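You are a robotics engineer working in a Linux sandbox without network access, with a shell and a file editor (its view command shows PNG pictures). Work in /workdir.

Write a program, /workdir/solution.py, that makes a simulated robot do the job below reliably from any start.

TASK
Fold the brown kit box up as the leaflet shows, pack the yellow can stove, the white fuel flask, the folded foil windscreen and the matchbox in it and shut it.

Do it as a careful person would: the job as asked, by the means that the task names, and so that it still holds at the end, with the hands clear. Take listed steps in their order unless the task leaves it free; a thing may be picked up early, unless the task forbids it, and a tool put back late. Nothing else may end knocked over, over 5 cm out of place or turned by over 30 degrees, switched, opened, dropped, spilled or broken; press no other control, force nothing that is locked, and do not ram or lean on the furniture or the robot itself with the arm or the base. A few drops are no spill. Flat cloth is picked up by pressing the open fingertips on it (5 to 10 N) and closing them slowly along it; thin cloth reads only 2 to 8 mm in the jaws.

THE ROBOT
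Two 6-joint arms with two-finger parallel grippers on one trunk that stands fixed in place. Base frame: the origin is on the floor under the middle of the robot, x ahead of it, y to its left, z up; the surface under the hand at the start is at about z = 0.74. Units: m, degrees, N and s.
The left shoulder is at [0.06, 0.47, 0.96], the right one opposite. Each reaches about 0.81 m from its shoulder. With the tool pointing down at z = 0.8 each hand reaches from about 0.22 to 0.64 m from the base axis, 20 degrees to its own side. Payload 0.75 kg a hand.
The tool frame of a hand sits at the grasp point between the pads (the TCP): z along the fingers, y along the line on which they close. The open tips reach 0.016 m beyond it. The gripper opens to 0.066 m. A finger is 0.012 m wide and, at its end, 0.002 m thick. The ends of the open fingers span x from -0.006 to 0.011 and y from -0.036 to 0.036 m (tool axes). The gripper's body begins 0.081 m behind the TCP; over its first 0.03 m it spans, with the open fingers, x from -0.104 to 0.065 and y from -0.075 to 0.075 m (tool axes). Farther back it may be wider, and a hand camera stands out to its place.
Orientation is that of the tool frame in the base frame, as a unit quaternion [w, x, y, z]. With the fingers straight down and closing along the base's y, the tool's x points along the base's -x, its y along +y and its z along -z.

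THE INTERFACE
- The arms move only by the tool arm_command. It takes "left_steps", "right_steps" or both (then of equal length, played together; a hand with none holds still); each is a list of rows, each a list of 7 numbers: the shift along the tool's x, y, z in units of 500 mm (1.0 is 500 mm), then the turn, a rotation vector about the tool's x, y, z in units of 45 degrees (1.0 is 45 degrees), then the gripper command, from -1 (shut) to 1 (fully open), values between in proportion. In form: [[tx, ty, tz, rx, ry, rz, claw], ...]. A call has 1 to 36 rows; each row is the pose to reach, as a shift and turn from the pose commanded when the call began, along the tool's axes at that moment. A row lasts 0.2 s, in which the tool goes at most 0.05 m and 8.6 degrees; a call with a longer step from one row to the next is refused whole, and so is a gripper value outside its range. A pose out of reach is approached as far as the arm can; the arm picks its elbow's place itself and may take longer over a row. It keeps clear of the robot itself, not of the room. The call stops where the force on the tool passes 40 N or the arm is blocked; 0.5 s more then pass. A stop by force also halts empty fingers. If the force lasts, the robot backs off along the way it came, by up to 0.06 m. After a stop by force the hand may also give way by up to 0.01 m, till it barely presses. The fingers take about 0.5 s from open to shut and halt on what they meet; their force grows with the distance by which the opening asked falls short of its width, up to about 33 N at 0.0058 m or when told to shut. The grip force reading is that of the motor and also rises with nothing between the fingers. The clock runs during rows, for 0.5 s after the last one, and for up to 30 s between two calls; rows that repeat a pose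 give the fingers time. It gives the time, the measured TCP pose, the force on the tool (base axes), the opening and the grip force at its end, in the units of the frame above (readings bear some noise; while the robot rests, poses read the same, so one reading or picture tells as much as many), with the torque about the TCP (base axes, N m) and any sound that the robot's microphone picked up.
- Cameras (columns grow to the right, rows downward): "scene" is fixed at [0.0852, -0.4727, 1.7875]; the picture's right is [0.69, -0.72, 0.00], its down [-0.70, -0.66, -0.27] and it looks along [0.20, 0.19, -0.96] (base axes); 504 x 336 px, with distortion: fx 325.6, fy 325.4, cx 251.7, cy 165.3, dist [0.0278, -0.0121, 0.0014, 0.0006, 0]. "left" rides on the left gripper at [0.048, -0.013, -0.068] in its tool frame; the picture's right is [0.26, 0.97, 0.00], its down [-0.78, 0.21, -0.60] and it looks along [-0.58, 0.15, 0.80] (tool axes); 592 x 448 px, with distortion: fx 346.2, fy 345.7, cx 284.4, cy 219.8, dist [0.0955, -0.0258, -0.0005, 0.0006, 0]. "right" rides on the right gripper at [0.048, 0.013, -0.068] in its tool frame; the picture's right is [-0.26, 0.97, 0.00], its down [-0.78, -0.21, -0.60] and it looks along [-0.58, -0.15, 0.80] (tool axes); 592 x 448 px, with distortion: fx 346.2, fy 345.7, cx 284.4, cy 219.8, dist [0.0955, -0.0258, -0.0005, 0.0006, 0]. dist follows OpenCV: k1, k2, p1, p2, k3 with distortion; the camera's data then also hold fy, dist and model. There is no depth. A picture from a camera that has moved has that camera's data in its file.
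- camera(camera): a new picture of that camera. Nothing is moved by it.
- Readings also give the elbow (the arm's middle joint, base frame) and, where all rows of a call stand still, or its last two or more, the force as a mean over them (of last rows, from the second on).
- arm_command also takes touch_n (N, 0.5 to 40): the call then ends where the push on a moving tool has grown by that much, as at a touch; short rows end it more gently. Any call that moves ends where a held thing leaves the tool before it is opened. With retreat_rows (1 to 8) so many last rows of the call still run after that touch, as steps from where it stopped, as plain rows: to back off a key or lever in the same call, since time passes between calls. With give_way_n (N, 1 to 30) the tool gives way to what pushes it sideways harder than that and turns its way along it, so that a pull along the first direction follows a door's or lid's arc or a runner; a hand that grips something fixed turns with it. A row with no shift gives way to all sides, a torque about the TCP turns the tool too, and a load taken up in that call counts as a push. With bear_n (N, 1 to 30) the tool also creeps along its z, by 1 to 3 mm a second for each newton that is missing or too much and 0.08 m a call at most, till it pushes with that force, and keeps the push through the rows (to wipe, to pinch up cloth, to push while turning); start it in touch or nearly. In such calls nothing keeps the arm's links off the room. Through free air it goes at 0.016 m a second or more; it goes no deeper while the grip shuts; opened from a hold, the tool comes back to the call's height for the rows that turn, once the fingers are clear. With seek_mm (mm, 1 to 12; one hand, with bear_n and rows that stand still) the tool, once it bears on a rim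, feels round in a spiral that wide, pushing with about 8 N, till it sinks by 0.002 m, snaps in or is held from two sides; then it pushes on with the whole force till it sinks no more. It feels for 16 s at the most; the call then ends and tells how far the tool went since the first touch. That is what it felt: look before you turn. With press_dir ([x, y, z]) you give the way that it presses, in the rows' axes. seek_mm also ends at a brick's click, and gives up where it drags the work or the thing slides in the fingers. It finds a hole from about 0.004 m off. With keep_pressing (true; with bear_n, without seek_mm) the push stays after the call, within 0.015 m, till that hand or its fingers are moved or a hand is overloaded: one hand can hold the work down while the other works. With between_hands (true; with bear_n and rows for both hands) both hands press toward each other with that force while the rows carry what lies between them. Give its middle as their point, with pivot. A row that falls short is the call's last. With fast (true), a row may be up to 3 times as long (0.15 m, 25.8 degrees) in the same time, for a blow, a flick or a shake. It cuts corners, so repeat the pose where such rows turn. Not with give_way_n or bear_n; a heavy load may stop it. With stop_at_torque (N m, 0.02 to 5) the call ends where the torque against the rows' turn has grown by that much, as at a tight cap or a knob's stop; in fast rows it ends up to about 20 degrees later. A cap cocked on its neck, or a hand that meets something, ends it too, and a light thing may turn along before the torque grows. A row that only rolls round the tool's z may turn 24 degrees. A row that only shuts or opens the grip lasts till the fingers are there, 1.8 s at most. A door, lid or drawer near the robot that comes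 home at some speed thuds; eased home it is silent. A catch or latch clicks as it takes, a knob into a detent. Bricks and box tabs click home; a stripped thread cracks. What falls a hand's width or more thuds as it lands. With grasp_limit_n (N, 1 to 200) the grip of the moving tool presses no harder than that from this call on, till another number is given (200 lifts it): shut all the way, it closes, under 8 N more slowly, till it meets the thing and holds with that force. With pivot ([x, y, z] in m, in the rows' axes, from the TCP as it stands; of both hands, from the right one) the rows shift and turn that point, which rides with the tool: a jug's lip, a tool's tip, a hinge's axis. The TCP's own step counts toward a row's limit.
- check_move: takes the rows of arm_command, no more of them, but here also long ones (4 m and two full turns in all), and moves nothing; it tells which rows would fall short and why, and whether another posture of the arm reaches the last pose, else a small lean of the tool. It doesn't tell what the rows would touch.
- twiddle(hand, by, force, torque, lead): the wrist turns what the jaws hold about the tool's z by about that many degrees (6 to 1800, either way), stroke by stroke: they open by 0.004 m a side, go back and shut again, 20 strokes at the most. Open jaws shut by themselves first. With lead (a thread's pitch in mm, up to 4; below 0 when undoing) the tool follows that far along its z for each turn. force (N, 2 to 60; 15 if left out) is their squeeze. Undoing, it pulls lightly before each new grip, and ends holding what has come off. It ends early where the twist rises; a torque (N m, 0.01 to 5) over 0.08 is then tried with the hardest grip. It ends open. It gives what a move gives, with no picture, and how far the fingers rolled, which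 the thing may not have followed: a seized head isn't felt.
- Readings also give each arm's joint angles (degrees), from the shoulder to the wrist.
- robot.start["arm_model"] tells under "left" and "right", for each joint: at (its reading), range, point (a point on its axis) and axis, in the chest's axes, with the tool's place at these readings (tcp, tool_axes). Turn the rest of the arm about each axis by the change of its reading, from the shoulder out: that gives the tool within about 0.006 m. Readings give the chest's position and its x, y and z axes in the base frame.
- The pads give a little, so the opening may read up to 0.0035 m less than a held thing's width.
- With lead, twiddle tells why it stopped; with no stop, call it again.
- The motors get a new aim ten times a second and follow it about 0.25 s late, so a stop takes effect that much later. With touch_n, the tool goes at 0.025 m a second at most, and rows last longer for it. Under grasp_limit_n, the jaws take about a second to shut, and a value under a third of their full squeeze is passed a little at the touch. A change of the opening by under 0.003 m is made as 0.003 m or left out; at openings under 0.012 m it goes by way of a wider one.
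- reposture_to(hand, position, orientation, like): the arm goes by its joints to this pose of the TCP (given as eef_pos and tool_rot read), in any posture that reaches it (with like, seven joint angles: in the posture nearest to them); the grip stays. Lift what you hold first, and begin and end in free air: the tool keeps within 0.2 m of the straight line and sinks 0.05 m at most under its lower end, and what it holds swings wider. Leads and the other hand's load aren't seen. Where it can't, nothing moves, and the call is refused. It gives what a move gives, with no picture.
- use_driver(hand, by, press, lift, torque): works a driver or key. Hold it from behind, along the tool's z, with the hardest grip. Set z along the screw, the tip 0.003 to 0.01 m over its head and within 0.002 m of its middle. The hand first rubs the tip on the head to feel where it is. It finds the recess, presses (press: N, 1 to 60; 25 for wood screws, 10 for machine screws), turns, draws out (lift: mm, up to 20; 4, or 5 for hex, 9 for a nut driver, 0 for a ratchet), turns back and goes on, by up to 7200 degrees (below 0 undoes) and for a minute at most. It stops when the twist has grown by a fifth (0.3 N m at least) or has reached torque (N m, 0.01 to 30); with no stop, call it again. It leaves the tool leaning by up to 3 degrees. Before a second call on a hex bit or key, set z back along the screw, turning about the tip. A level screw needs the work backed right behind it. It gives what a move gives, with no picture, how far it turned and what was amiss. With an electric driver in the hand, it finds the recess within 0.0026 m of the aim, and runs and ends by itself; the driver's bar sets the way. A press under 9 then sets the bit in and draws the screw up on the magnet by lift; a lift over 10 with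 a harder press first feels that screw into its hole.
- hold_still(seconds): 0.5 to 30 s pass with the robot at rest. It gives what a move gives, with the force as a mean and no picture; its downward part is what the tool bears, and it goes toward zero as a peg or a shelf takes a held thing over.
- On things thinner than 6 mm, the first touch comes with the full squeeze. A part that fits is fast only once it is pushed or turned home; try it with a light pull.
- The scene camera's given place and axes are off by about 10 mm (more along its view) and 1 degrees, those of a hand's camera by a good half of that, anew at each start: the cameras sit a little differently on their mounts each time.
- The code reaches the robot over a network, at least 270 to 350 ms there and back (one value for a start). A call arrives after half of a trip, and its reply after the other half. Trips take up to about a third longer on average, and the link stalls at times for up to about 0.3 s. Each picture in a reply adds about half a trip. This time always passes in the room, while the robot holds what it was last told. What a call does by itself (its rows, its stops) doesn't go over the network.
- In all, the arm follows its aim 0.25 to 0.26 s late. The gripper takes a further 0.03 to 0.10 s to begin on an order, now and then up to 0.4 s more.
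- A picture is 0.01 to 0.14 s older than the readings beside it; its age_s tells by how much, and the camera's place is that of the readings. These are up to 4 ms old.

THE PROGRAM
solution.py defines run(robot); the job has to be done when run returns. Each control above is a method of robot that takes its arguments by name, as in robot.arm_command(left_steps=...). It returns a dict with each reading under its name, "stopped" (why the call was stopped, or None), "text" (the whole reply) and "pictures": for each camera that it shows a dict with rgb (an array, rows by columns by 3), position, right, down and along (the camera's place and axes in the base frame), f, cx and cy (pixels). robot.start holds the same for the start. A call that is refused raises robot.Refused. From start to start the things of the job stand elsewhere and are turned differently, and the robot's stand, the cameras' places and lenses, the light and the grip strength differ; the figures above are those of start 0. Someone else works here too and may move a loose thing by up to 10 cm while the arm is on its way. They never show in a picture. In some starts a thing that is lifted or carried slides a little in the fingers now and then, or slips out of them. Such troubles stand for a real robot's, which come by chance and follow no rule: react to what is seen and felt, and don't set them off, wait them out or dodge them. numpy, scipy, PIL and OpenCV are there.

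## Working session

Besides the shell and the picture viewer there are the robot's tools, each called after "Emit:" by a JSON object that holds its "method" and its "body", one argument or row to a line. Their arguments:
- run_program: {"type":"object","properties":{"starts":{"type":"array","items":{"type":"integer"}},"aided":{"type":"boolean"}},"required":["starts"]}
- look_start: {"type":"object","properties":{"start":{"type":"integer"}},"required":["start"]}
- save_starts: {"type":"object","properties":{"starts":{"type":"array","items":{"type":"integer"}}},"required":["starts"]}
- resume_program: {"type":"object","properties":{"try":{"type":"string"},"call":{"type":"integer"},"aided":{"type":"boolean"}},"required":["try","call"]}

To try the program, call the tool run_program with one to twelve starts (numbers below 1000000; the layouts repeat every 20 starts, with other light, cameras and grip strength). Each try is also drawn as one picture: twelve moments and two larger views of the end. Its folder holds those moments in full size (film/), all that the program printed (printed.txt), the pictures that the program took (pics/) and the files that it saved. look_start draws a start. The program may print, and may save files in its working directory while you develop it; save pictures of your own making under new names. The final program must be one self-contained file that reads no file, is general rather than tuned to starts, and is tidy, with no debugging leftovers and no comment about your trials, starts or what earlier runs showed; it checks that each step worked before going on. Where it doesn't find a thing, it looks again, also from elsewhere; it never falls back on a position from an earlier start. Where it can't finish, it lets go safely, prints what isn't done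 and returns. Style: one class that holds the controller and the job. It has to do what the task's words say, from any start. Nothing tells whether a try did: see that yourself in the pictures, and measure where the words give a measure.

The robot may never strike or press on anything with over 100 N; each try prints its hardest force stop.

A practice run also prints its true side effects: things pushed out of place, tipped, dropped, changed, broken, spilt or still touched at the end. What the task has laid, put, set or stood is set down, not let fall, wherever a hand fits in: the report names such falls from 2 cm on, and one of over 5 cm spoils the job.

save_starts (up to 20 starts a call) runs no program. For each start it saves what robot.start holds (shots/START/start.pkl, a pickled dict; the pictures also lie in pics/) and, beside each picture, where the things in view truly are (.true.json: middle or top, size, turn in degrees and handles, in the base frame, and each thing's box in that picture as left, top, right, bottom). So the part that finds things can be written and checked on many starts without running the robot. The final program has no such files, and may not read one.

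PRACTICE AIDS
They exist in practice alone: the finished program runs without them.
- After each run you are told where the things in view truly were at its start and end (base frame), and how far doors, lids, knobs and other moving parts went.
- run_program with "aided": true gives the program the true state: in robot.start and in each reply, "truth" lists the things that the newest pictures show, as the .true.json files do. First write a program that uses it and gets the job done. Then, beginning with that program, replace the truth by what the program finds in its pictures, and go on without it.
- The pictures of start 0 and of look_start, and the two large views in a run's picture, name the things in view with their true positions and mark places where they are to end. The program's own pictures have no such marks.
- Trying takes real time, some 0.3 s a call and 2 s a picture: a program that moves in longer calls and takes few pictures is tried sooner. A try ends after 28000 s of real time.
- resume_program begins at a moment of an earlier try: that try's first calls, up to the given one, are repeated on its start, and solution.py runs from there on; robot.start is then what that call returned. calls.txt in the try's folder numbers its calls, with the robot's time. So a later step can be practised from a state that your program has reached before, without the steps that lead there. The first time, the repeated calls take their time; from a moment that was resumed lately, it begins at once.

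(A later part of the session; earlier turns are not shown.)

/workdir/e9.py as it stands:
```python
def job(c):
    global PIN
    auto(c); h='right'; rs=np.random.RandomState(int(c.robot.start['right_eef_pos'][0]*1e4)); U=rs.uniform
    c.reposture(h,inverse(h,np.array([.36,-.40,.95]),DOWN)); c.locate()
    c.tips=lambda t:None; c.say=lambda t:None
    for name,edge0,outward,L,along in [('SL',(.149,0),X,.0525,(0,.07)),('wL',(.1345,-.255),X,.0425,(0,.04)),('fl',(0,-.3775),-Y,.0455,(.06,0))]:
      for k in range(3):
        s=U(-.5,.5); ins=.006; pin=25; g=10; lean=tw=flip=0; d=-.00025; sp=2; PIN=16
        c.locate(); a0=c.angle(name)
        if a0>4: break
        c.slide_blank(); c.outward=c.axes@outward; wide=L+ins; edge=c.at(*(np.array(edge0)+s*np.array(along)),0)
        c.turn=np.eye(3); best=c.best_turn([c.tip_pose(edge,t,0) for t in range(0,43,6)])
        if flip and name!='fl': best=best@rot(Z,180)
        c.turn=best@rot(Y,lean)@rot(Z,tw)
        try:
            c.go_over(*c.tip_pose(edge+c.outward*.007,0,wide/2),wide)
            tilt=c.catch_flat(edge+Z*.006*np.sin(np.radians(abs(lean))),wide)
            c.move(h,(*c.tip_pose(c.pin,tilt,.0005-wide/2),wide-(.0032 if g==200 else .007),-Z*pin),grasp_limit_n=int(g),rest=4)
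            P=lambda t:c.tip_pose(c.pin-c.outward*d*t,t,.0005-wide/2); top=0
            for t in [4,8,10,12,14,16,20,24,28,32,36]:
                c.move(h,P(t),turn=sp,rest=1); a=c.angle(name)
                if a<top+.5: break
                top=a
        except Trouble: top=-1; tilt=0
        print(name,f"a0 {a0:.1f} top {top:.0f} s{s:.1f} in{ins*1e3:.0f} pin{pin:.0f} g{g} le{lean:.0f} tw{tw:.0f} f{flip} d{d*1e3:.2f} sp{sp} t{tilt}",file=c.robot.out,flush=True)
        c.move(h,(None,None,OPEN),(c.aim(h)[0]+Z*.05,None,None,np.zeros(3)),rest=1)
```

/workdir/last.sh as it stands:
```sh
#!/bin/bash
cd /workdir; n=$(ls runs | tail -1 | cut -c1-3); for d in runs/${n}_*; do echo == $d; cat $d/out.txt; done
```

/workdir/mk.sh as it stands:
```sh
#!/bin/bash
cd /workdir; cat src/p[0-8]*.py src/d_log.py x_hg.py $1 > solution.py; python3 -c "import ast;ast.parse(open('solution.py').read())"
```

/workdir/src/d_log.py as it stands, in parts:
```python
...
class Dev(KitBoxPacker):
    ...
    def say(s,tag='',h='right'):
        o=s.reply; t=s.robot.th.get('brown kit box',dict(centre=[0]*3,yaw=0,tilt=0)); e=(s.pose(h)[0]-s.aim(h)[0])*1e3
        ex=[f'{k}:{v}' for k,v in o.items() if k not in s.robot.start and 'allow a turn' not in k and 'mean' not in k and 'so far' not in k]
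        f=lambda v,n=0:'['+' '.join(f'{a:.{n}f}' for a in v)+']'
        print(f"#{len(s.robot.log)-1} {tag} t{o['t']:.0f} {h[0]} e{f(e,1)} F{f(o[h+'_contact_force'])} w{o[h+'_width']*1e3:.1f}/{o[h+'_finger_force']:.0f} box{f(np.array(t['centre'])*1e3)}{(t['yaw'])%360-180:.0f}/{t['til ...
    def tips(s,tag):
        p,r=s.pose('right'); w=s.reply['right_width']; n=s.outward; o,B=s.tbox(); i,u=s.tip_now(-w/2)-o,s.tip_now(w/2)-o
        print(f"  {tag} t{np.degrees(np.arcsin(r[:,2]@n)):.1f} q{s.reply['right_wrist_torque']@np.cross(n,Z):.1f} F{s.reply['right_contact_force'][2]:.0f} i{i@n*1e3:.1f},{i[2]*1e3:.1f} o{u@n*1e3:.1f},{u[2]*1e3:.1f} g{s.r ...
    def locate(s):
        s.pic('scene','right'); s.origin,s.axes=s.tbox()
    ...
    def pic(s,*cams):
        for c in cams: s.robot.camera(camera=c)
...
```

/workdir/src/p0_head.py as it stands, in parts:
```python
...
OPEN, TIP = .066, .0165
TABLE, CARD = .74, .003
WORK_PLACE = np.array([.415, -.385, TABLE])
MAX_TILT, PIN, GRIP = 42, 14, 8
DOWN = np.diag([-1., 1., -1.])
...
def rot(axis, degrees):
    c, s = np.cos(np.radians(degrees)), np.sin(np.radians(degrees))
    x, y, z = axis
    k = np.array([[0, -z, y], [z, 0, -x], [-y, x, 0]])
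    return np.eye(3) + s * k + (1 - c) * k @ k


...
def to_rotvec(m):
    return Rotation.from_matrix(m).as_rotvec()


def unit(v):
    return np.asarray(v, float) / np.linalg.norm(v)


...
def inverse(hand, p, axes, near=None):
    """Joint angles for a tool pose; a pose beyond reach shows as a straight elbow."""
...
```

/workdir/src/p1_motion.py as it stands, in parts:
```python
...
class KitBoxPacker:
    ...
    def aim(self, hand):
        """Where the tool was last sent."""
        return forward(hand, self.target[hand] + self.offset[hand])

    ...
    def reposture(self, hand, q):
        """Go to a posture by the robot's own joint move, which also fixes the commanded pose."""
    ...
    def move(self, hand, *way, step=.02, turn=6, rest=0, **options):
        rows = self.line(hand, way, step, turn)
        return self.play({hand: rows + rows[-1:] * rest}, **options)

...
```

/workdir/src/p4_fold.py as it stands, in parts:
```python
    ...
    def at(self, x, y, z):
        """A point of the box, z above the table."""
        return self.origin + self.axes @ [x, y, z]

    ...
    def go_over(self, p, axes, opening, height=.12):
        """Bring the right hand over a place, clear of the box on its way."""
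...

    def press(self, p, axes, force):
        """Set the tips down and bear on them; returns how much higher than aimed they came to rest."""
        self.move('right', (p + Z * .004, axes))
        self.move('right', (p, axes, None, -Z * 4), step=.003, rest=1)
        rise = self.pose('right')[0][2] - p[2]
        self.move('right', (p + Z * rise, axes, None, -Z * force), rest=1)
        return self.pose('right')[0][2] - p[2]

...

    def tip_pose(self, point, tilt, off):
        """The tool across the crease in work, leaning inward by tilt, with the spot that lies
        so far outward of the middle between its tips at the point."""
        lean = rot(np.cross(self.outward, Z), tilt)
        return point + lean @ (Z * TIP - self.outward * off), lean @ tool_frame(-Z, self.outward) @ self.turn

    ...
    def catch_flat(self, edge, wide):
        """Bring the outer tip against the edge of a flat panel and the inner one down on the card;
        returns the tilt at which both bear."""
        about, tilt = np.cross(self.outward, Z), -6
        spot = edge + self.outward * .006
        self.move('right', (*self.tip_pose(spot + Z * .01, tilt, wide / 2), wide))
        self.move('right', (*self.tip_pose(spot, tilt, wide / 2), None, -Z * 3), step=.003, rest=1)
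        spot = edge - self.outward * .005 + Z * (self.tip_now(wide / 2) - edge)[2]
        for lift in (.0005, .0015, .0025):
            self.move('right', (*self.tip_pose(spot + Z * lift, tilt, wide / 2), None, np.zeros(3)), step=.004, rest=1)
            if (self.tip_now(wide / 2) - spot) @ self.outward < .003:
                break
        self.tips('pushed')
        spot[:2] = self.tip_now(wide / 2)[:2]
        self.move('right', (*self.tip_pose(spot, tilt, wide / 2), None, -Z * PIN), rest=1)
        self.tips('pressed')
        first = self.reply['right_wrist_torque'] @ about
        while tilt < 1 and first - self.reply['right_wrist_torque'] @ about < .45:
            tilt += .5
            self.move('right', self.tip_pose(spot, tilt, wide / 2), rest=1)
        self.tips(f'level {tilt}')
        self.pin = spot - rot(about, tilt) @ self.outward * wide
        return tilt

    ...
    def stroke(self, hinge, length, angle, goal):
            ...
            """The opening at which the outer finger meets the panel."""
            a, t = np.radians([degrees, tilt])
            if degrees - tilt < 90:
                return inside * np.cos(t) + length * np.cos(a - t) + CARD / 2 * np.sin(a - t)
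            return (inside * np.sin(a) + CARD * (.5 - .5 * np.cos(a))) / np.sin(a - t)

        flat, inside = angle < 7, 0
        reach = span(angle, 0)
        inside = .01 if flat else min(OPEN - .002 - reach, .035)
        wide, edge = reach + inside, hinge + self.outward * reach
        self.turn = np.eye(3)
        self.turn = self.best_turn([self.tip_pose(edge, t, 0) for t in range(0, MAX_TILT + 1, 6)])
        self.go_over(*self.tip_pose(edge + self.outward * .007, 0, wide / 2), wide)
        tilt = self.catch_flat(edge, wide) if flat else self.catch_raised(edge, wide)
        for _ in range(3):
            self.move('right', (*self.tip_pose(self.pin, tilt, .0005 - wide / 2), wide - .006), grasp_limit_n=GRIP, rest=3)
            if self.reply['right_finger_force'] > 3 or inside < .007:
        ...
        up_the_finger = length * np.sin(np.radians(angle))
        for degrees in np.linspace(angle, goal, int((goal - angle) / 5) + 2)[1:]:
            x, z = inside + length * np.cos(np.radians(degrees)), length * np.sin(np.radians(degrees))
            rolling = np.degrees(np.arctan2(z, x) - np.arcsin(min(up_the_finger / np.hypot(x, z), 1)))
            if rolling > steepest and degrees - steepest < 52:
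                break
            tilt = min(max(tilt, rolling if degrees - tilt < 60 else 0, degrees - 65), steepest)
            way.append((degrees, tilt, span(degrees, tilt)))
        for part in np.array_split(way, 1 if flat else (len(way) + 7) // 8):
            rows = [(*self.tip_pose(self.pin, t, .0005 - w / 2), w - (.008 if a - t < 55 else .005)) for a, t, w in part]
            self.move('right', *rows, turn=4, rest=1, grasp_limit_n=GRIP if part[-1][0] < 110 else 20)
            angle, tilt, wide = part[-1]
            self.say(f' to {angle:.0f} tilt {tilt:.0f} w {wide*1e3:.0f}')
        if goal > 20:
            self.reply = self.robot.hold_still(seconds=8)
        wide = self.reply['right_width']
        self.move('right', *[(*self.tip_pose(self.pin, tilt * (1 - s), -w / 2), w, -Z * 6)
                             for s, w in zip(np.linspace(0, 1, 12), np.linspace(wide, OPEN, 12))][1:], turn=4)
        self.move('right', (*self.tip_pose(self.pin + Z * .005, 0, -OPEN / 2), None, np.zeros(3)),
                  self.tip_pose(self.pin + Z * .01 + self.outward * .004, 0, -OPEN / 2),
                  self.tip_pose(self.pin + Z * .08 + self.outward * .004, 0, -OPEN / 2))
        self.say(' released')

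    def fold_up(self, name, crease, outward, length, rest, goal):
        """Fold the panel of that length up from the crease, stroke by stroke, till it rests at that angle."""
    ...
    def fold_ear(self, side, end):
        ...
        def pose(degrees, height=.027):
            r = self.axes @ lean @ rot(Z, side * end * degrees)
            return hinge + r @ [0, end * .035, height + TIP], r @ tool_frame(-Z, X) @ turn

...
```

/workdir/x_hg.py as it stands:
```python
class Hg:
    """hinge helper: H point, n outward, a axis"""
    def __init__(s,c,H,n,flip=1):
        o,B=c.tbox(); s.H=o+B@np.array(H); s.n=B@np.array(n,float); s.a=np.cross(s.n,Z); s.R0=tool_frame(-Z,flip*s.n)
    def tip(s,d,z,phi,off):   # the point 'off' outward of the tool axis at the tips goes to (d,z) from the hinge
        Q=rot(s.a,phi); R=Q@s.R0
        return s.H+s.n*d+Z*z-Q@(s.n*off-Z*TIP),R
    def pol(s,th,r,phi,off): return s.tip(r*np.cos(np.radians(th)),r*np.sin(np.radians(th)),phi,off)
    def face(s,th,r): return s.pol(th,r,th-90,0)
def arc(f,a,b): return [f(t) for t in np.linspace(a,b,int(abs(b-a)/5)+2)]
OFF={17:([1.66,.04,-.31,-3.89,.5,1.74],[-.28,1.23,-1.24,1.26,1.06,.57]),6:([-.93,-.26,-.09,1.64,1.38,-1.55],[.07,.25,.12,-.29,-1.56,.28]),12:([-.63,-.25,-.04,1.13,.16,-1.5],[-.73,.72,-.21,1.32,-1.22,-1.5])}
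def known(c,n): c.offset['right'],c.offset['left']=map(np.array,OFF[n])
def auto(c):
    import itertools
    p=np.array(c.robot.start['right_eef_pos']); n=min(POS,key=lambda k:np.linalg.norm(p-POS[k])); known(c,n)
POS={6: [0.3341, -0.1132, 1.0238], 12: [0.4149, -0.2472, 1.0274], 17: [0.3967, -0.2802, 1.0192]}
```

Emit:
{"method": "run_program", "body": {
  "starts": [17,12],
  "aided": true
}}

```text
start 17: the program ran to its end; ended at 650 s after 414 calls; force stops 0; side effects: none; picture: runs/037_start17/film.png
truly, at the start (base frame, m): brown kit box middle [0.409, -0.329, 0.741], turned -179.0 degrees; yellow can stove middle [0.402, -0.044, 0.772], turned 110.0 degrees; brown kit box inside top [0.409, -0.331, 0.743], turned -179.0 degrees; white fuel flask middle [0.473, 0.025, 0.761], turned 110.0 degrees; folded foil windscreen middle [0.553, 0.054, 0.758], turned 110.0 degrees; matchbox middle [0.373, 0.036, 0.757], turned -160.0 degrees; brown kit box front wall middle [0.407, -0.206, 0.741], turned to -0.0 degrees (shut 90.0, open 0.0); brown kit box wall top middle [0.406, -0.176, 0.741], turned to -0.0 degrees (shut 90.0, open 0.0); brown kit box right side middle [0.286, -0.331, 0.741], turned to 0.0 degrees (shut 90.0, open 0.0); brown kit box inner wall middle [0.405, -0.146, 0.741], turned to -0.0 degrees (shut 90.0, open 0.0); brown kit box right front ear middle [0.284, -0.209, 0.741], turned to -0.0 degrees (shut 90.0, open 0.0); brown kit box left side middle [0.532, -0.326, 0.741], turned to 0.0 degrees (shut 90.0, open 0.0); brown kit box left front ear middle [0.53, -0.204, 0.741], turned to -0.0 degrees (shut 90.0, open 0.0); brown kit box back wall middle [0.412, -0.452, 0.741], turned to -0.0 degrees (shut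 90.0, open 0.0); brown kit box right back ear middle [0.289, -0.454, 0.741], turned to 0.0 degrees (shut 90.0, open 0.0); brown kit box left back ear middle [0.535, -0.449, 0.741], turned to 0.0 degrees (shut 90.0, open 0.0)
truly, at the end (base frame, m): brown kit box middle [0.41, -0.373, 0.742], turned 176.0 degrees; yellow can stove middle [0.402, -0.044, 0.772], turned 110.0 degrees; brown kit box inside top [0.41, -0.375, 0.743], turned 176.0 degrees; white fuel flask middle [0.473, 0.025, 0.761], turned 110.0 degrees; folded foil windscreen middle [0.553, 0.054, 0.758], turned 110.0 degrees; matchbox middle [0.373, 0.036, 0.757], turned -160.0 degrees; brown kit box lid flap middle [0.386, -0.727, 0.745], turned to 9.9 degrees (shut 90.0, open 0.0); brown kit box lid middle [0.394, -0.614, 0.741], turned to 0.0 degrees (shut 90.0, open 0.0); brown kit box right lid wing middle [0.281, -0.609, 0.742], turned to 0.1 degrees (shut 90.0, open 0.0); brown kit box left lid wing middle [0.506, -0.625, 0.746], turned to 11.4 degrees (shut 90.0, open 0.0); brown kit box back wall middle [0.402, -0.496, 0.741], turned to -0.0 degrees (shut 90.0, open 0.0); brown kit box right back ear middle [0.279, -0.487, 0.742], turned to 0.1 degrees (shut 90.0, open 0.0); brown kit box left back ear middle [0.524, -0.504, 0.746], turned to 0.0 degrees (shut 90.0, open 0.0); green camp t-shirt middle [0.661, -0.71, 0.775], its own corners (two of the hem, then the upper outer ends) [[0.742, -0.715, 0.742], [0.666, -0.733, 0.741], [0.645, -0.612, 0.741], [0.722, -0.783, 0.743]], the middle of its top edge [0.569, -0.657, 0.742], 17% lying open; kit goods board middle [0.468, 0.023, 0.75], turned 110.0 degrees; brown kit box right side middle [0.287, -0.365, 0.742], turned to 0.1 degrees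 (shut 90.0, open 0.0)
truly, parts that move: brown kit box front wall turns from 90 (shut) to 0 (open) degrees: -0 at the start, -0 to 0.2 on the way, 0 at the end; brown kit box wall top turns from 90 (shut) to 0 (open) degrees: -0 at the start, -0 to -0 on the way, 0 at the end; brown kit box right side turns from 90 (shut) to 0 (open) degrees: 0 at the start, 0 to 0.1 on the way, 0.1 at the end; brown kit box inner wall turns from 90 (shut) to 0 (open) degrees: -0 at the start, -0 to -0 on the way, 0 at the end; brown kit box right front ear turns from 90 (shut) to 0 (open) degrees: -0 at the start, -0 to -0 on the way, 0 at the end; brown kit box left side turns from 90 (shut) to 0 (open) degrees: 0 at the start, 0 to 32.2 on the way, 10.8 at the end; brown kit box left front ear turns from 90 (shut) to 0 (open) degrees: -0 at the start, -0 to -0 on the way, -0 at the end; brown kit box back wall turns from 90 (shut) to 0 (open) degrees: -0 at the start, -0 to -0 on the way, -0 at the end

start 12: the program ran to its end; ended at 1966 s after 1179 calls; force stops 1, the hardest at 40 N; side effects: none; picture: runs/037_start12/film.png
truly, at the start (base frame, m): brown kit box middle [0.474, -0.259, 0.741], turned 157.0 degrees; yellow can stove middle [0.599, 0.075, 0.772], turned -105.0 degrees; brown kit box inside top [0.473, -0.261, 0.743], turned 157.0 degrees; white fuel flask middle [0.501, 0.06, 0.761], turned -105.0 degrees; folded foil windscreen middle [0.419, 0.083, 0.758], turned -105.0 degrees; matchbox middle [0.576, -0.007, 0.757], turned -15.0 degrees; brown kit box right side middle [0.36, -0.212, 0.741], turned to 0.0 degrees (shut 90.0, open 0.0); brown kit box back wall middle [0.426, -0.373, 0.741], turned to -0.0 degrees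 (shut 90.0, open 0.0); brown kit box right back ear middle [0.313, -0.325, 0.741], turned to 0.0 degrees (shut 90.0, open 0.0); brown kit box front wall middle [0.521, -0.146, 0.741], turned to -0.0 degrees (shut 90.0, open 0.0); brown kit box right front ear middle [0.408, -0.099, 0.741], turned to -0.0 degrees (shut 90.0, open 0.0); kit goods board middle [0.506, 0.059, 0.75], turned -105.0 degrees; brown kit box wall top middle [0.533, -0.118, 0.741], turned to -0.0 degrees (shut 90.0, open 0.0); brown kit box left side middle [0.587, -0.307, 0.741], turned to 0.0 degrees (shut 90.0, open 0.0); brown kit box inner wall middle [0.544, -0.091, 0.741], turned to -0.0 degrees (shut 90.0, open 0.0); brown kit box left back ear middle [0.539, -0.42, 0.741], turned to 0.0 degrees (shut 90.0, open 0.0)
truly, at the end (base frame, m): brown kit box middle [0.418, -0.375, 0.741], turned 172.0 degrees; yellow can stove middle [0.599, 0.075, 0.772], turned -105.0 degrees; brown kit box inside top [0.418, -0.377, 0.743], turned 172.0 degrees; white fuel flask middle [0.501, 0.06, 0.761], turned -105.0 degrees; folded foil windscreen middle [0.419, 0.083, 0.758], turned -105.0 degrees; matchbox middle [0.576, -0.007, 0.757], turned -15.0 degrees; brown kit box lid flap middle [0.367, -0.726, 0.742], turned to 0.9 degrees (shut 90.0, open 0.0); brown kit box lid middle [0.384, -0.614, 0.741], turned to -0.0 degrees (shut 90.0, open 0.0); brown kit box right lid wing middle [0.271, -0.601, 0.742], turned to 0.0 degrees (shut 90.0, open 0.0); brown kit box left lid wing middle [0.495, -0.634, 0.742], turned to 0.1 degrees (shut 90.0, open 0.0); brown kit box back wall middle [0.4, -0.497, 0.741], turned to -0.0 degrees (shut 90.0, open 0.0); brown kit box right back ear middle [0.279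, -0.479, 0.742], turned to 0.0 degrees (shut 90.0, open 0.0); kit goods board middle [0.506, 0.059, 0.75], turned -105.0 degrees; brown kit box right side middle [0.296, -0.358, 0.742], turned to 0.0 degrees (shut 90.0, open 0.0); green camp t-shirt middle [0.711, -0.76, 0.775], its own corners (two of the hem, then the upper outer ends) [[0.792, -0.765, 0.742], [0.716, -0.783, 0.741], [0.695, -0.662, 0.741], [0.772, -0.833, 0.743]], the middle of its top edge [0.619, -0.707, 0.742], 17% lying open; brown kit box inner wall middle [0.444, -0.195, 0.742], turned to -0.0 degrees (shut 90.0, open 0.0)
truly, parts that move: brown kit box right side turns from 90 (shut) to 0 (open) degrees: 0 at the start, 0 to 0.1 on the way, 0 at the end; brown kit box back wall turns from 90 (shut) to 0 (open) degrees: -0 at the start, -0 to 0.1 on the way, -0 at the end; brown kit box right back ear turns from 90 (shut) to 0 (open) degrees: 0 at the start, 0 to 0.1 on the way, 0 at the end; brown kit box front wall turns from 90 (shut) to 0 (open) degrees: -0 at the start, -0 to 0.2 on the way, 0 at the end; brown kit box right front ear turns from 90 (shut) to 0 (open) degrees: -0 at the start, -0 to 0.1 on the way, 0 at the end; brown kit box wall top turns from 90 (shut) to 0 (open) degrees: -0 at the start, -0 to -0 on the way, 0 at the end; brown kit box left side turns from 90 (shut) to 0 (open) degrees: 0 at the start, 0 to 31.2 on the way, 10.7 at the end; brown kit box inner wall turns from 90 (shut) to 0 (open) degrees: -0 at the start, -0 to -0 on the way, -0 at the end
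```

```bash
cd /workdir; ./last.sh | grep -v slid
```

```text
== runs/037_start12
SL a0 0.0 top 1 s0.0 in6 pin15 g3 le7 tw3 f0 d0.19 sp2.0 t-3.0
SL a0 0.9 top 1 s0.5 in9 pin28 g16 le-2 tw-5 f1 d-0.18 sp4.0 t-5.0
SL a0 0.7 top 7 s-0.3 in5 pin20 g5 le-3 tw-7 f0 d0.05 sp0.5 t-3.0
SL a0 0.3 top 1 s0.7 in8 pin12 g12 le-5 tw-8 f1 d-0.18 sp2.0 t-5.5
SL a0 1.2 top 9 s0.4 in7 pin25 g12 le-9 tw6 f1 d-0.20 sp0.5 t-3.5
SL a0 0.0 top 0 s0.4 in8 pin26 g8 le-15 tw10 f1 d0.00 sp4.0 t-5.0
SL a0 0.1 top 10 s-0.3 in4 pin18 g12 le12 tw1 f0 d-0.22 sp2.0 t-3.0
SL a0 0.1 top 6 s0.6 in4 pin22 g3 le-4 tw-3 f1 d-0.14 sp2.0 t-2.5
SL a0 0.3 top 31 s0.8 in7 pin24 g12 le2 tw-1 f1 d-0.27 sp1.0 t-2.5
wL a0 0.0 top 1 s-0.6 in10 pin29 g2 le-1 tw4 f0 d0.17 sp4.0 t-2.5
wL a0 1.0 top 13 s-0.3 in7 pin13 g16 le2 tw4 f0 d0.06 sp1.0 t-3.0
wL a0 0.0 top 0 s0.6 in11 pin26 g2 le-14 tw-2 f1 d0.11 sp1.0 t-3.0
wL a0 0.5 top 8 s-0.2 in6 pin27 g5 le5 tw7 f1 d-0.04 sp0.5 t-3.5
wL a0 0.7 top 1 s0.8 in8 pin17 g3 le7 tw-2 f0 d-0.19 sp0.5 t-3.0
wL a0 0.6 top 0 s-0.1 in6 pin18 g2 le9 tw8 f1 d-0.07 sp4.0 t-4.0
wL a0 0.0 top 1 s0.2 in10 pin13 g16 le-15 tw4 f0 d-0.21 sp0.5 t-4.0
wL a0 0.8 top 7 s0.7 in9 pin23 g2 le-14 tw1 f1 d-0.26 sp2.0 t-2.5
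wL a0 0.6 top 0 s-0.9 in9 pin24 g5 le-12 tw8 f0 d0.15 sp4.0 t-4.5
fl a0 0.1 top 0 s0.1 in7 pin19 g3 le-11 tw-6 f0 d-0.02 sp1.0 t-3.0
fl a0 0.2 top 0 s0.4 in9 pin19 g5 le-6 tw-4 f0 d-0.28 sp0.5 t-2.5
fl a0 0.5 top 7 s0.3 in8 pin10 g12 le-10 tw-2 f0 d0.00 sp0.5 t-2.5
fl a0 0.4 top 7 s0.4 in11 pin20 g2 le-3 tw4 f0 d0.15 sp4.0 t-2.0
fl a0 0.4 top 7 s0.2 in9 pin18 g2 le13 tw-1 f1 d-0.12 sp2.0 t-2.0
fl a0 0.4 top 15 s0.2 in8 pin20 g16 le12 tw0 f0 d0.03 sp4.0 t-2.0
fl a0 0.0 top 1 s0.1 in9 pin14 g16 le6 tw7 f0 d-0.27 sp1.0 t-3.0
fl a0 1.2 top 1 s0.7 in4 pin17 g2 le-9 tw-2 f1 d0.00 sp2.0 t-2.5
fl a0 1.4 top 15 s-0.8 in10 pin18 g200 le3 tw0 f0 d-0.18 sp1.0 t-2.0
== runs/037_start17
SL a0 0.0 top 32 s-0.3 in6 pin30 g5 le2 tw9 f0 d-0.16 sp1.0 t-3.5
wL a0 0.0 top 0 s0.5 in5 pin16 g200 le-12 tw10 f1 d-0.26 sp0.5 t1.0
wL a0 0.0 top 0 s0.0 in10 pin13 g2 le6 tw-5 f0 d-0.02 sp0.5 t-3.0
wL a0 0.1 top 0 s-0.2 in10 pin28 g3 le-14 tw5 f1 d-0.12 sp4.0 t1.0
wL a0 0.1 top 7 s-0.8 in7 pin13 g2 le-4 tw-4 f0 d-0.16 sp4.0 t-3.0
wL a0 0.1 top 33 s-0.2 in8 pin23 g8 le2 tw-0 f1 d-0.28 sp2.0 t-3.5
fl a0 0.1 top 0 s0.7 in8 pin21 g16 le13 tw8 f1 d-0.28 sp0.5 t-4.5
fl a0 0.1 top 0 s-0.7 in8 pin16 g2 le-8 tw-3 f0 d-0.02 sp2.0 t-3.0
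fl a0 0.3 top 30 s-0.6 in4 pin25 g16 le-1 tw1 f0 d-0.22 sp2.0 t-3.5
```

```bash
cd /workdir
python3 - <<'E'
s=open('e9.py').read()
a=s.index("s=U(-1,1)"); b=s.index("PIN=16")
s=s[:a]+"s=U(-.5,.5); ins=.006; pin=25; g=10; lean=tw=flip=0; d=-.00025; sp=2; "+s[b:]
s=s.replace("range(9)","range(3)").replace("24,28]","24,28,32,36]")
open('e9.py','w').write(s)
E
./mk.sh e9.py
```

```text
(no output)
```

Emit:
{"method": "run_program", "body": {
  "starts": [17,12,6],
  "aided": true
}}

```text
start 17: the program ran to its end; ended at 171 s after 108 calls; force stops 0; side effects: none; picture: runs/038_start17/film.png
truly, at the start (base frame, m): brown kit box middle [0.409, -0.329, 0.741], turned -179.0 degrees; yellow can stove middle [0.402, -0.044, 0.772], turned 110.0 degrees; brown kit box inside top [0.409, -0.331, 0.743], turned -179.0 degrees; white fuel flask middle [0.473, 0.025, 0.761], turned 110.0 degrees; folded foil windscreen middle [0.553, 0.054, 0.758], turned 110.0 degrees; matchbox middle [0.373, 0.036, 0.757], turned -160.0 degrees; brown kit box front wall middle [0.407, -0.206, 0.741], turned to -0.0 degrees (shut 90.0, open 0.0); brown kit box wall top middle [0.406, -0.176, 0.741], turned to -0.0 degrees (shut 90.0, open 0.0); brown kit box right side middle [0.286, -0.331, 0.741], turned to 0.0 degrees (shut 90.0, open 0.0); brown kit box inner wall middle [0.405, -0.146, 0.741], turned to -0.0 degrees (shut 90.0, open 0.0); brown kit box right front ear middle [0.284, -0.209, 0.741], turned to -0.0 degrees (shut 90.0, open 0.0); brown kit box left side middle [0.532, -0.326, 0.741], turned to 0.0 degrees (shut 90.0, open 0.0); brown kit box left front ear middle [0.53, -0.204, 0.741], turned to -0.0 degrees (shut 90.0, open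 0.0); brown kit box back wall middle [0.412, -0.452, 0.741], turned to -0.0 degrees (shut 90.0, open 0.0); brown kit box right back ear middle [0.289, -0.454, 0.741], turned to 0.0 degrees (shut 90.0, open 0.0); brown kit box left back ear middle [0.535, -0.449, 0.741], turned to 0.0 degrees (shut 90.0, open 0.0)
truly, at the end (base frame, m): brown kit box middle [0.406, -0.367, 0.742], turned 178.0 degrees; yellow can stove middle [0.402, -0.044, 0.772], turned 110.0 degrees; brown kit box inside top [0.406, -0.369, 0.743], turned 178.0 degrees; white fuel flask middle [0.473, 0.025, 0.761], turned 110.0 degrees; folded foil windscreen middle [0.553, 0.054, 0.758], turned 110.0 degrees; matchbox middle [0.373, 0.036, 0.757], turned -160.0 degrees; brown kit box lid flap middle [0.393, -0.722, 0.744], turned to 7.1 degrees (shut 90.0, open 0.0); brown kit box lid middle [0.397, -0.608, 0.741], turned to 0.0 degrees (shut 90.0, open 0.0); brown kit box left lid wing middle [0.509, -0.616, 0.747], turned to 15.4 degrees (shut 90.0, open 0.0); brown kit box right lid wing middle [0.285, -0.608, 0.742], turned to 0.0 degrees (shut 90.0, open 0.0); brown kit box back wall middle [0.402, -0.491, 0.742], turned to -0.0 degrees (shut 90.0, open 0.0); green camp t-shirt middle [0.661, -0.71, 0.775], its own corners (two of the hem, then the upper outer ends) [[0.742, -0.715, 0.742], [0.666, -0.733, 0.741], [0.645, -0.612, 0.741], [0.722, -0.783, 0.743]], the middle of its top edge [0.569, -0.657, 0.742], 17% lying open; brown kit box left back ear middle [0.524, -0.494, 0.747], turned to 0.0 degrees (shut 90.0, open 0.0); brown kit box right back ear middle [0.279, -0.485, 0.742], turned to 0.0 degrees (shut 90.0, open 0.0); kit goods board middle [0.468, 0.023, 0.75], turned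 110.0 degrees; brown kit box left side middle [0.529, -0.372, 0.747], turned to 11.4 degrees (shut 90.0, open 0.0)
truly, parts that move: brown kit box front wall turns from 90 (shut) to 0 (open) degrees: -0 at the start, -0 to 0.1 on the way, 0 at the end; brown kit box wall top turns from 90 (shut) to 0 (open) degrees: -0 at the start, -0 to -0 on the way, 0 at the end; brown kit box right side turns from 90 (shut) to 0 (open) degrees: 0 at the start, 0 to 0 on the way, 0 at the end; brown kit box inner wall turns from 90 (shut) to 0 (open) degrees: -0 at the start, -0 to -0 on the way, 0 at the end; brown kit box right front ear turns from 90 (shut) to 0 (open) degrees: -0 at the start, -0 to -0 on the way, 0 at the end; brown kit box left side turns from 90 (shut) to 0 (open) degrees: 0 at the start, 0 to 31.9 on the way, 11.4 at the end; brown kit box left front ear turns from 90 (shut) to 0 (open) degrees: -0 at the start, -0 to -0 on the way, -0 at the end; brown kit box back wall turns from 90 (shut) to 0 (open) degrees: -0 at the start, -0.1 to 0.1 on the way, -0 at the end

start 12: the program ran to its end; ended at 289 s after 180 calls; force stops 0; side effects: kit box lid is still touched; picture: runs/038_start12/film.png
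truly, at the start (base frame, m): brown kit box middle [0.474, -0.259, 0.741], turned 157.0 degrees; yellow can stove middle [0.599, 0.075, 0.772], turned -105.0 degrees; brown kit box inside top [0.473, -0.261, 0.743], turned 157.0 degrees; white fuel flask middle [0.501, 0.06, 0.761], turned -105.0 degrees; folded foil windscreen middle [0.419, 0.083, 0.758], turned -105.0 degrees; matchbox middle [0.576, -0.007, 0.757], turned -15.0 degrees; brown kit box right side middle [0.36, -0.212, 0.741], turned to 0.0 degrees (shut 90.0, open 0.0); brown kit box back wall middle [0.426, -0.373, 0.741], turned to -0.0 degrees (shut 90.0, open 0.0); brown kit box right back ear middle [0.313, -0.325, 0.741], turned to 0.0 degrees (shut 90.0, open 0.0); brown kit box front wall middle [0.521, -0.146, 0.741], turned to -0.0 degrees (shut 90.0, open 0.0); brown kit box right front ear middle [0.408, -0.099, 0.741], turned to -0.0 degrees (shut 90.0, open 0.0); kit goods board middle [0.506, 0.059, 0.75], turned -105.0 degrees; brown kit box wall top middle [0.533, -0.118, 0.741], turned to -0.0 degrees (shut 90.0, open 0.0); brown kit box left side middle [0.587, -0.307, 0.741], turned to 0.0 degrees (shut 90.0, open 0.0); brown kit box inner wall middle [0.544, -0.091, 0.741], turned to -0.0 degrees (shut 90.0, open 0.0); brown kit box left back ear middle [0.539, -0.42, 0.741], turned to 0.0 degrees (shut 90.0, open 0.0)
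truly, at the end (base frame, m): brown kit box middle [0.422, -0.377, 0.742], turned 170.0 degrees; yellow can stove middle [0.599, 0.075, 0.772], turned -105.0 degrees; brown kit box inside top [0.421, -0.379, 0.743], turned 170.0 degrees; white fuel flask middle [0.501, 0.06, 0.761], turned -105.0 degrees; folded foil windscreen middle [0.419, 0.083, 0.758], turned -105.0 degrees; matchbox middle [0.576, -0.007, 0.757], turned -15.0 degrees; brown kit box lid flap middle [0.357, -0.726, 0.744], turned to 6.1 degrees (shut 90.0, open 0.0); brown kit box lid middle [0.378, -0.614, 0.741], turned to 0.0 degrees (shut 90.0, open 0.0); brown kit box left lid wing middle [0.488, -0.638, 0.744], turned to 6.3 degrees (shut 90.0, open 0.0); brown kit box right lid wing middle [0.266, -0.597, 0.742], turned to 0.0 degrees (shut 90.0, open 0.0); brown kit box back wall middle [0.399, -0.498, 0.742], turned to -0.0 degrees (shut 90.0, open 0.0); brown kit box right back ear middle [0.278, -0.475, 0.742], turned to 0.0 degrees (shut 90.0, open 0.0); kit goods board middle [0.506, 0.059, 0.75], turned -105.0 degrees; green camp t-shirt middle [0.711, -0.76, 0.775], its own corners (two of the hem, then the upper outer ends) [[0.792, -0.765, 0.742], [0.716, -0.783, 0.741], [0.695, -0.662, 0.741], [0.772, -0.833, 0.743]], the middle of its top edge [0.619, -0.707, 0.742], 17% lying open; brown kit box right side middle [0.3, -0.355, 0.742], turned to 0.0 degrees (shut 90.0, open 0.0); brown kit box inner wall middle [0.455, -0.198, 0.742], turned to -0.0 degrees (shut 90.0, open 0.0)
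truly, parts that move: brown kit box right side turns from 90 (shut) to 0 (open) degrees: 0 at the start, 0 to 0 on the way, 0 at the end; brown kit box back wall turns from 90 (shut) to 0 (open) degrees: -0 at the start, -0 to -0 on the way, -0 at the end; brown kit box right back ear turns from 90 (shut) to 0 (open) degrees: 0 at the start, 0 to 0 on the way, 0 at the end; brown kit box front wall turns from 90 (shut) to 0 (open) degrees: -0 at the start, -0 to 0.1 on the way, 0 at the end; brown kit box right front ear turns from 90 (shut) to 0 (open) degrees: -0 at the start, -0 to 0.1 on the way, 0.1 at the end; brown kit box wall top turns from 90 (shut) to 0 (open) degrees: -0 at the start, -0 to -0 on the way, 0 at the end; brown kit box left side turns from 90 (shut) to 0 (open) degrees: 0 at the start, 0 to 27.8 on the way, 8.6 at the end; brown kit box inner wall turns from 90 (shut) to 0 (open) degrees: -0 at the start, -0 to -0 on the way, -0 at the end

start 6: the program ran to its end; ended at 269 s after 174 calls; force stops 1, the hardest at 40 N; side effects: none; picture: runs/038_start6/film.png
truly, at the start (base frame, m): brown kit box middle [0.315, -0.181, 0.741], turned -174.0 degrees; yellow can stove middle [0.43, 0.078, 0.772], turned 160.0 degrees; brown kit box inside top [0.315, -0.183, 0.743], turned -174.0 degrees; white fuel flask middle [0.424, 0.177, 0.761], turned 160.0 degrees; folded foil windscreen middle [0.453, 0.256, 0.758], turned 160.0 degrees; matchbox middle [0.35, 0.108, 0.757], turned -110.0 degrees; kit goods board middle [0.422, 0.172, 0.75], turned 160.0 degrees; brown kit box front wall middle [0.302, -0.059, 0.741], turned to -0.0 degrees (shut 90.0, open 0.0); brown kit box wall top middle [0.298, -0.029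, 0.741], turned to -0.0 degrees (shut 90.0, open 0.0); brown kit box left side middle [0.438, -0.168, 0.741], turned to 0.0 degrees (shut 90.0, open 0.0); brown kit box left front ear middle [0.424, -0.046, 0.741], turned to -0.0 degrees (shut 90.0, open 0.0); brown kit box inner wall middle [0.295, 0.0, 0.741], turned to -0.0 degrees (shut 90.0, open 0.0); brown kit box right side middle [0.193, -0.195, 0.741], turned to 0.0 degrees (shut 90.0, open 0.0); brown kit box right front ear middle [0.179, -0.073, 0.741], turned to -0.0 degrees (shut 90.0, open 0.0); brown kit box back wall middle [0.329, -0.304, 0.741], turned to -0.0 degrees (shut 90.0, open 0.0); brown kit box left back ear middle [0.451, -0.29, 0.741], turned to 0.0 degrees (shut 90.0, open 0.0)
truly, at the end (base frame, m): brown kit box middle [0.415, -0.368, 0.742], turned 179.0 degrees; yellow can stove middle [0.43, 0.078, 0.772], turned 160.0 degrees; brown kit box inside top [0.415, -0.369, 0.743], turned 179.0 degrees; white fuel flask middle [0.424, 0.177, 0.761], turned 160.0 degrees; folded foil windscreen middle [0.453, 0.256, 0.758], turned 160.0 degrees; matchbox middle [0.35, 0.108, 0.757], turned -110.0 degrees; brown kit box lid flap middle [0.407, -0.721, 0.747], turned to 15.2 degrees (shut 90.0, open 0.0); brown kit box lid middle [0.409, -0.609, 0.741], turned to 0.0 degrees (shut 90.0, open 0.0); brown kit box left lid wing middle [0.522, -0.615, 0.746], turned to 13.2 degrees (shut 90.0, open 0.0); brown kit box right lid wing middle [0.297, -0.61, 0.742], turned to 0.1 degrees (shut 90.0, open 0.0); brown kit box back wall middle [0.412, -0.491, 0.742], turned to -0.0 degrees (shut 90.0, open 0.0); brown kit box left back ear middle [0.535, -0.493, 0.747], turned to 0.0 degrees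 (shut 90.0, open 0.0); brown kit box right back ear middle [0.289, -0.487, 0.742], turned to 0.0 degrees (shut 90.0, open 0.0); kit goods board middle [0.422, 0.172, 0.75], turned 160.0 degrees; green camp t-shirt middle [0.661, -0.56, 0.775], its own corners (two of the hem, then the upper outer ends) [[0.742, -0.565, 0.742], [0.666, -0.583, 0.741], [0.645, -0.462, 0.741], [0.722, -0.633, 0.743]], the middle of its top edge [0.568, -0.508, 0.742], 17% lying open; brown kit box left side middle [0.538, -0.37, 0.747], turned to 11.5 degrees (shut 90.0, open 0.0)
truly, parts that move: brown kit box front wall turns from 90 (shut) to 0 (open) degrees: -0 at the start, -0 to 0.1 on the way, 0 at the end; brown kit box wall top turns from 90 (shut) to 0 (open) degrees: -0 at the start, -0 to -0 on the way, 0 at the end; brown kit box left side turns from 90 (shut) to 0 (open) degrees: 0 at the start, 0 to 31.3 on the way, 11.5 at the end; brown kit box left front ear turns from 90 (shut) to 0 (open) degrees: -0 at the start, -0 to -0 on the way, -0 at the end; brown kit box inner wall turns from 90 (shut) to 0 (open) degrees: -0 at the start, -0 to -0 on the way, 0 at the end; brown kit box right side turns from 90 (shut) to 0 (open) degrees: 0 at the start, 0 to 0 on the way, 0 at the end; brown kit box right front ear turns from 90 (shut) to 0 (open) degrees: -0 at the start, -0 to -0 on the way, 0 at the end; brown kit box back wall turns from 90 (shut) to 0 (open) degrees: -0 at the start, -0.1 to -0 on the way, -0 at the end
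```

```bash
cd /workdir; ./last.sh | cut -d' ' -f1-6,15-
```

```text
== runs/038_start12
SL a0 0.0 top 28 s0.0 t-3.0
wL a0 0.0 top 23 s-0.3 t-3.0
fl a0 0.1 top 23 s0.3 t-2.5
== runs/038_start17
SL a0 0.0 top 32 s-0.2 t-3.5
wL a0 0.0 top 38 s0.5 t-3.5
fl a0 0.1 top 24 s0.2 t-3.5
== runs/038_start6
SL a0 0.0 top 31 s-0.3 t-2.5
wL a0 0.0 top 35 s0.1 t-3.0
fl a0 0.1 top 0 s-0.2 t-3.0
fl a0 0.8 top 1 s-0.1 t-2.5
fl a0 0.0 top 39 s-0.0 t-3.0
```

```bash
cd /workdir
python3 - <<'E'
s=open('src/p4_fold.py').read()
a=s.index("    def press(self"); b=s.index("    def tip_pose")
s=s[:a]+'''    def bear(self, force):
        """With the tips down, push till about that force is felt."""
        for _ in range(3):
            miss = force - self.reply['right_contact_force'][2]
            if abs(miss) < 3:
                break
            push = np.clip(.7 * miss - self.push['right'][2], 6, force + 8)
            self.move('right', (None, None, None, -Z * push), rest=1)

    def press(self, p, axes, force):
        """Set the tips down and bear on them; returns how much higher than aimed they came to rest."""
        self.move('right', (p + Z * .004, axes))
        self.move('right', (p, axes, None, -Z * 4), step=.003, rest=1)
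        rise = self.pose('right')[0][2] - p[2]
        self.move('right', (p + Z * rise, axes, None, -Z * force * .6), rest=1)
        self.bear(force)
        return self.pose('right')[0][2] - p[2]

    def level(self):
        """Rock the pressing hand till both tips bear."""
        for step in (1.2, .8, .5, .3):
            p, axes = self.aim('right')
            torque = self.reply['right_wrist_torque'] @ axes[:, 0]
            self.say(f'level {torque:.2f}')
            if abs(torque) < .2:
                break
            self.move('right', (p, axes @ rot(X, step * np.sign(torque))), rest=1)

    def slide_blank(self):
        for _ in range(4):
            shift, turn = WORK_PLACE - self.origin, -np.degrees(to_rotvec(self.axes)[2])
            if np.linalg.norm(shift) < .015 and abs(turn) < 3:
                return
            spot = np.array([0, -.05, CARD + TIP])
            p, r = self.at(*spot), self.axes @ DOWN
            self.go_over(p, r, OPEN)
            rise = self.press(p, r, 15)
            self.level()
            goal = WORK_PLACE + spot + Z * rise
            self.move('right', (goal + unit(shift) * .01, rot(Z, turn) @ self.aim('right')[1]), step=.012, turn=3, rest=1)
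            self.say('slid')
            self.move('right', (self.pose('right')[0], None, None, np.zeros(3)), (goal + Z * .1,))
            self.locate()

'''+s[b:]
s=s.replace("None, -Z * PIN), rest=1)\n        self.tips('pressed')\n        first","None, -Z * 14), rest=1)\n        self.tips('pressed')\n        first")
s=s.replace("        self.tips(f'level {tilt}')\n","        self.bear(PIN)\n        self.tips(f'level {tilt}')\n")
s=s.replace("inside = .01 if flat","inside = .006 if flat")
a=s.index("        for part in np.array_split"); b=s.index("        if goal > 20")
s=s[:a]+'''        for part in np.array_split(way, 3 if flat else (len(way) + 7) // 8):
            rows = [(*self.tip_pose(self.pin + self.outward * DRAG * t, t, .0005 - w / 2),
                     w - (.008 if a - t < 55 else .005)) for a, t, w in part]
            self.move('right', *rows, turn=2 if flat else 4, rest=1, grasp_limit_n=GRIP if part[-1][0] < 110 else 20)
            angle, tilt, wide = part[-1]
            self.say(f' to {angle:.0f} tilt {tilt:.0f} w {wide*1e3:.0f}')
            if self.reply['right_finger_force'] < 1.5 and angle - tilt < 55:
                return self.move('right', (self.pose('right')[0] + Z * .06, None, None, np.zeros(3)))
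        self.pin += self.outward * DRAG * tilt
'''+s[b:]
s=s.replace("        if goal > 20:\n            self.reply","        self.reply")
open('src/p4_fold.py','w').write(s)
s=open('src/p0_head.py').read()
s=s.replace("MAX_TILT, PIN, GRIP = 42, 14, 8","MAX_TILT, PIN, GRIP, DRAG = 42, 23, 10, .00025")
open('src/p0_head.py','w').write(s)
E
cat > e7.py <<'E'
def job(c):
    auto(c); h='right'; c.tips=lambda t:None
    c.reposture(h,inverse(h,np.array([.36,-.40,.95]),DOWN)); c.locate()
    c.slide_blank()
    c.fold_up('SL',(.0965,.03),X,.0525,78,150)
    c.slide_blank()
    c.fold_up('SR',(-.0965,.03),-X,.0525,78,150)
    c.slide_blank()
    for side,end in((1,1),(1,-1),(-1,-1),(-1,1)): c.fold_ear(side,end)
    c.go_over(c.at(0,0,.2),DOWN,OPEN); c.pic('right','scene'); c.say('end')
E
./mk.sh e7.py
```

```text
(no output)
```

Emit:
{"method": "run_program", "body": {
  "starts": [12],
  "aided": true
}}

```text
start 12: the program ran to its end; ended at 785 s after 420 calls; force stops 4, the hardest at 47 N; side effects: none; picture: runs/039_start12/film.png
truly, at the start (base frame, m): brown kit box middle [0.474, -0.259, 0.741], turned 157.0 degrees; yellow can stove middle [0.599, 0.075, 0.772], turned -105.0 degrees; brown kit box inside top [0.473, -0.261, 0.743], turned 157.0 degrees; white fuel flask middle [0.501, 0.06, 0.761], turned -105.0 degrees; folded foil windscreen middle [0.419, 0.083, 0.758], turned -105.0 degrees; matchbox middle [0.576, -0.007, 0.757], turned -15.0 degrees; brown kit box right side middle [0.36, -0.212, 0.741], turned to 0.0 degrees (shut 90.0, open 0.0); brown kit box back wall middle [0.426, -0.373, 0.741], turned to -0.0 degrees (shut 90.0, open 0.0); brown kit box right back ear middle [0.313, -0.325, 0.741], turned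 to 0.0 degrees (shut 90.0, open 0.0); brown kit box front wall middle [0.521, -0.146, 0.741], turned to -0.0 degrees (shut 90.0, open 0.0); brown kit box right front ear middle [0.408, -0.099, 0.741], turned to -0.0 degrees (shut 90.0, open 0.0); kit goods board middle [0.506, 0.059, 0.75], turned -105.0 degrees; brown kit box wall top middle [0.533, -0.118, 0.741], turned to -0.0 degrees (shut 90.0, open 0.0); brown kit box left side middle [0.587, -0.307, 0.741], turned to 0.0 degrees (shut 90.0, open 0.0); brown kit box inner wall middle [0.544, -0.091, 0.741], turned to -0.0 degrees (shut 90.0, open 0.0); brown kit box left back ear middle [0.539, -0.42, 0.741], turned to 0.0 degrees (shut 90.0, open 0.0)
truly, at the end (base frame, m): brown kit box middle [0.417, -0.388, 0.742], turned 169.0 degrees; yellow can stove middle [0.599, 0.075, 0.772], turned -105.0 degrees; brown kit box inside top [0.417, -0.39, 0.743], turned 169.0 degrees; white fuel flask middle [0.501, 0.06, 0.761], turned -105.0 degrees; folded foil windscreen middle [0.419, 0.083, 0.758], turned -105.0 degrees; matchbox middle [0.576, -0.007, 0.757], turned -15.0 degrees; brown kit box left side middle [0.518, -0.407, 0.768], turned to 77.5 degrees (shut 90.0, open 0.0); brown kit box left front ear middle [0.509, -0.304, 0.774], turned to 77.2 degrees (shut 90.0, open 0.0); brown kit box right side middle [0.318, -0.369, 0.768], turned to 79.6 degrees (shut 90.0, open 0.0); brown kit box right front ear middle [0.364, -0.277, 0.773], turned to 78.2 degrees (shut 90.0, open 0.0); brown kit box left back ear middle [0.472, -0.499, 0.774], turned to 78.6 degrees (shut 90.0, open 0.0); brown kit box right back ear middle [0.327, -0.473, 0.773], turned to 77.1 degrees (shut 90.0, open 0.0); brown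 kit box front wall middle [0.44, -0.267, 0.742], turned to 0.2 degrees (shut 90.0, open 0.0); brown kit box back wall middle [0.395, -0.509, 0.742], turned to -0.0 degrees (shut 90.0, open 0.0); brown kit box wall top middle [0.446, -0.238, 0.742], turned to -0.0 degrees (shut 90.0, open 0.0); brown kit box inner wall middle [0.451, -0.209, 0.742], turned to -0.0 degrees (shut 90.0, open 0.0)
truly, parts that move: brown kit box right side turns from 90 (shut) to 0 (open) degrees: 0 at the start, 0 to 141 on the way, 79.6 at the end; brown kit box back wall turns from 90 (shut) to 0 (open) degrees: -0 at the start, -0.4 to 0.3 on the way, -0 at the end; brown kit box right back ear turns from 90 (shut) to 0 (open) degrees: 0 at the start, -13.5 to 130.7 on the way, 77.1 at the end; brown kit box front wall turns from 90 (shut) to 0 (open) degrees: -0 at the start, -0 to 0.3 on the way, 0.2 at the end; brown kit box right front ear turns from 90 (shut) to 0 (open) degrees: -0 at the start, -13.3 to 132.1 on the way, 78.2 at the end; brown kit box wall top turns from 90 (shut) to 0 (open) degrees: -0 at the start, -0 to -0 on the way, -0 at the end; brown kit box left side turns from 90 (shut) to 0 (open) degrees: 0 at the start, 0 to 134.4 on the way, 77.5 at the end; brown kit box inner wall turns from 90 (shut) to 0 (open) degrees: -0 at the start, -0 to -0 on the way, -0 at the end
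```

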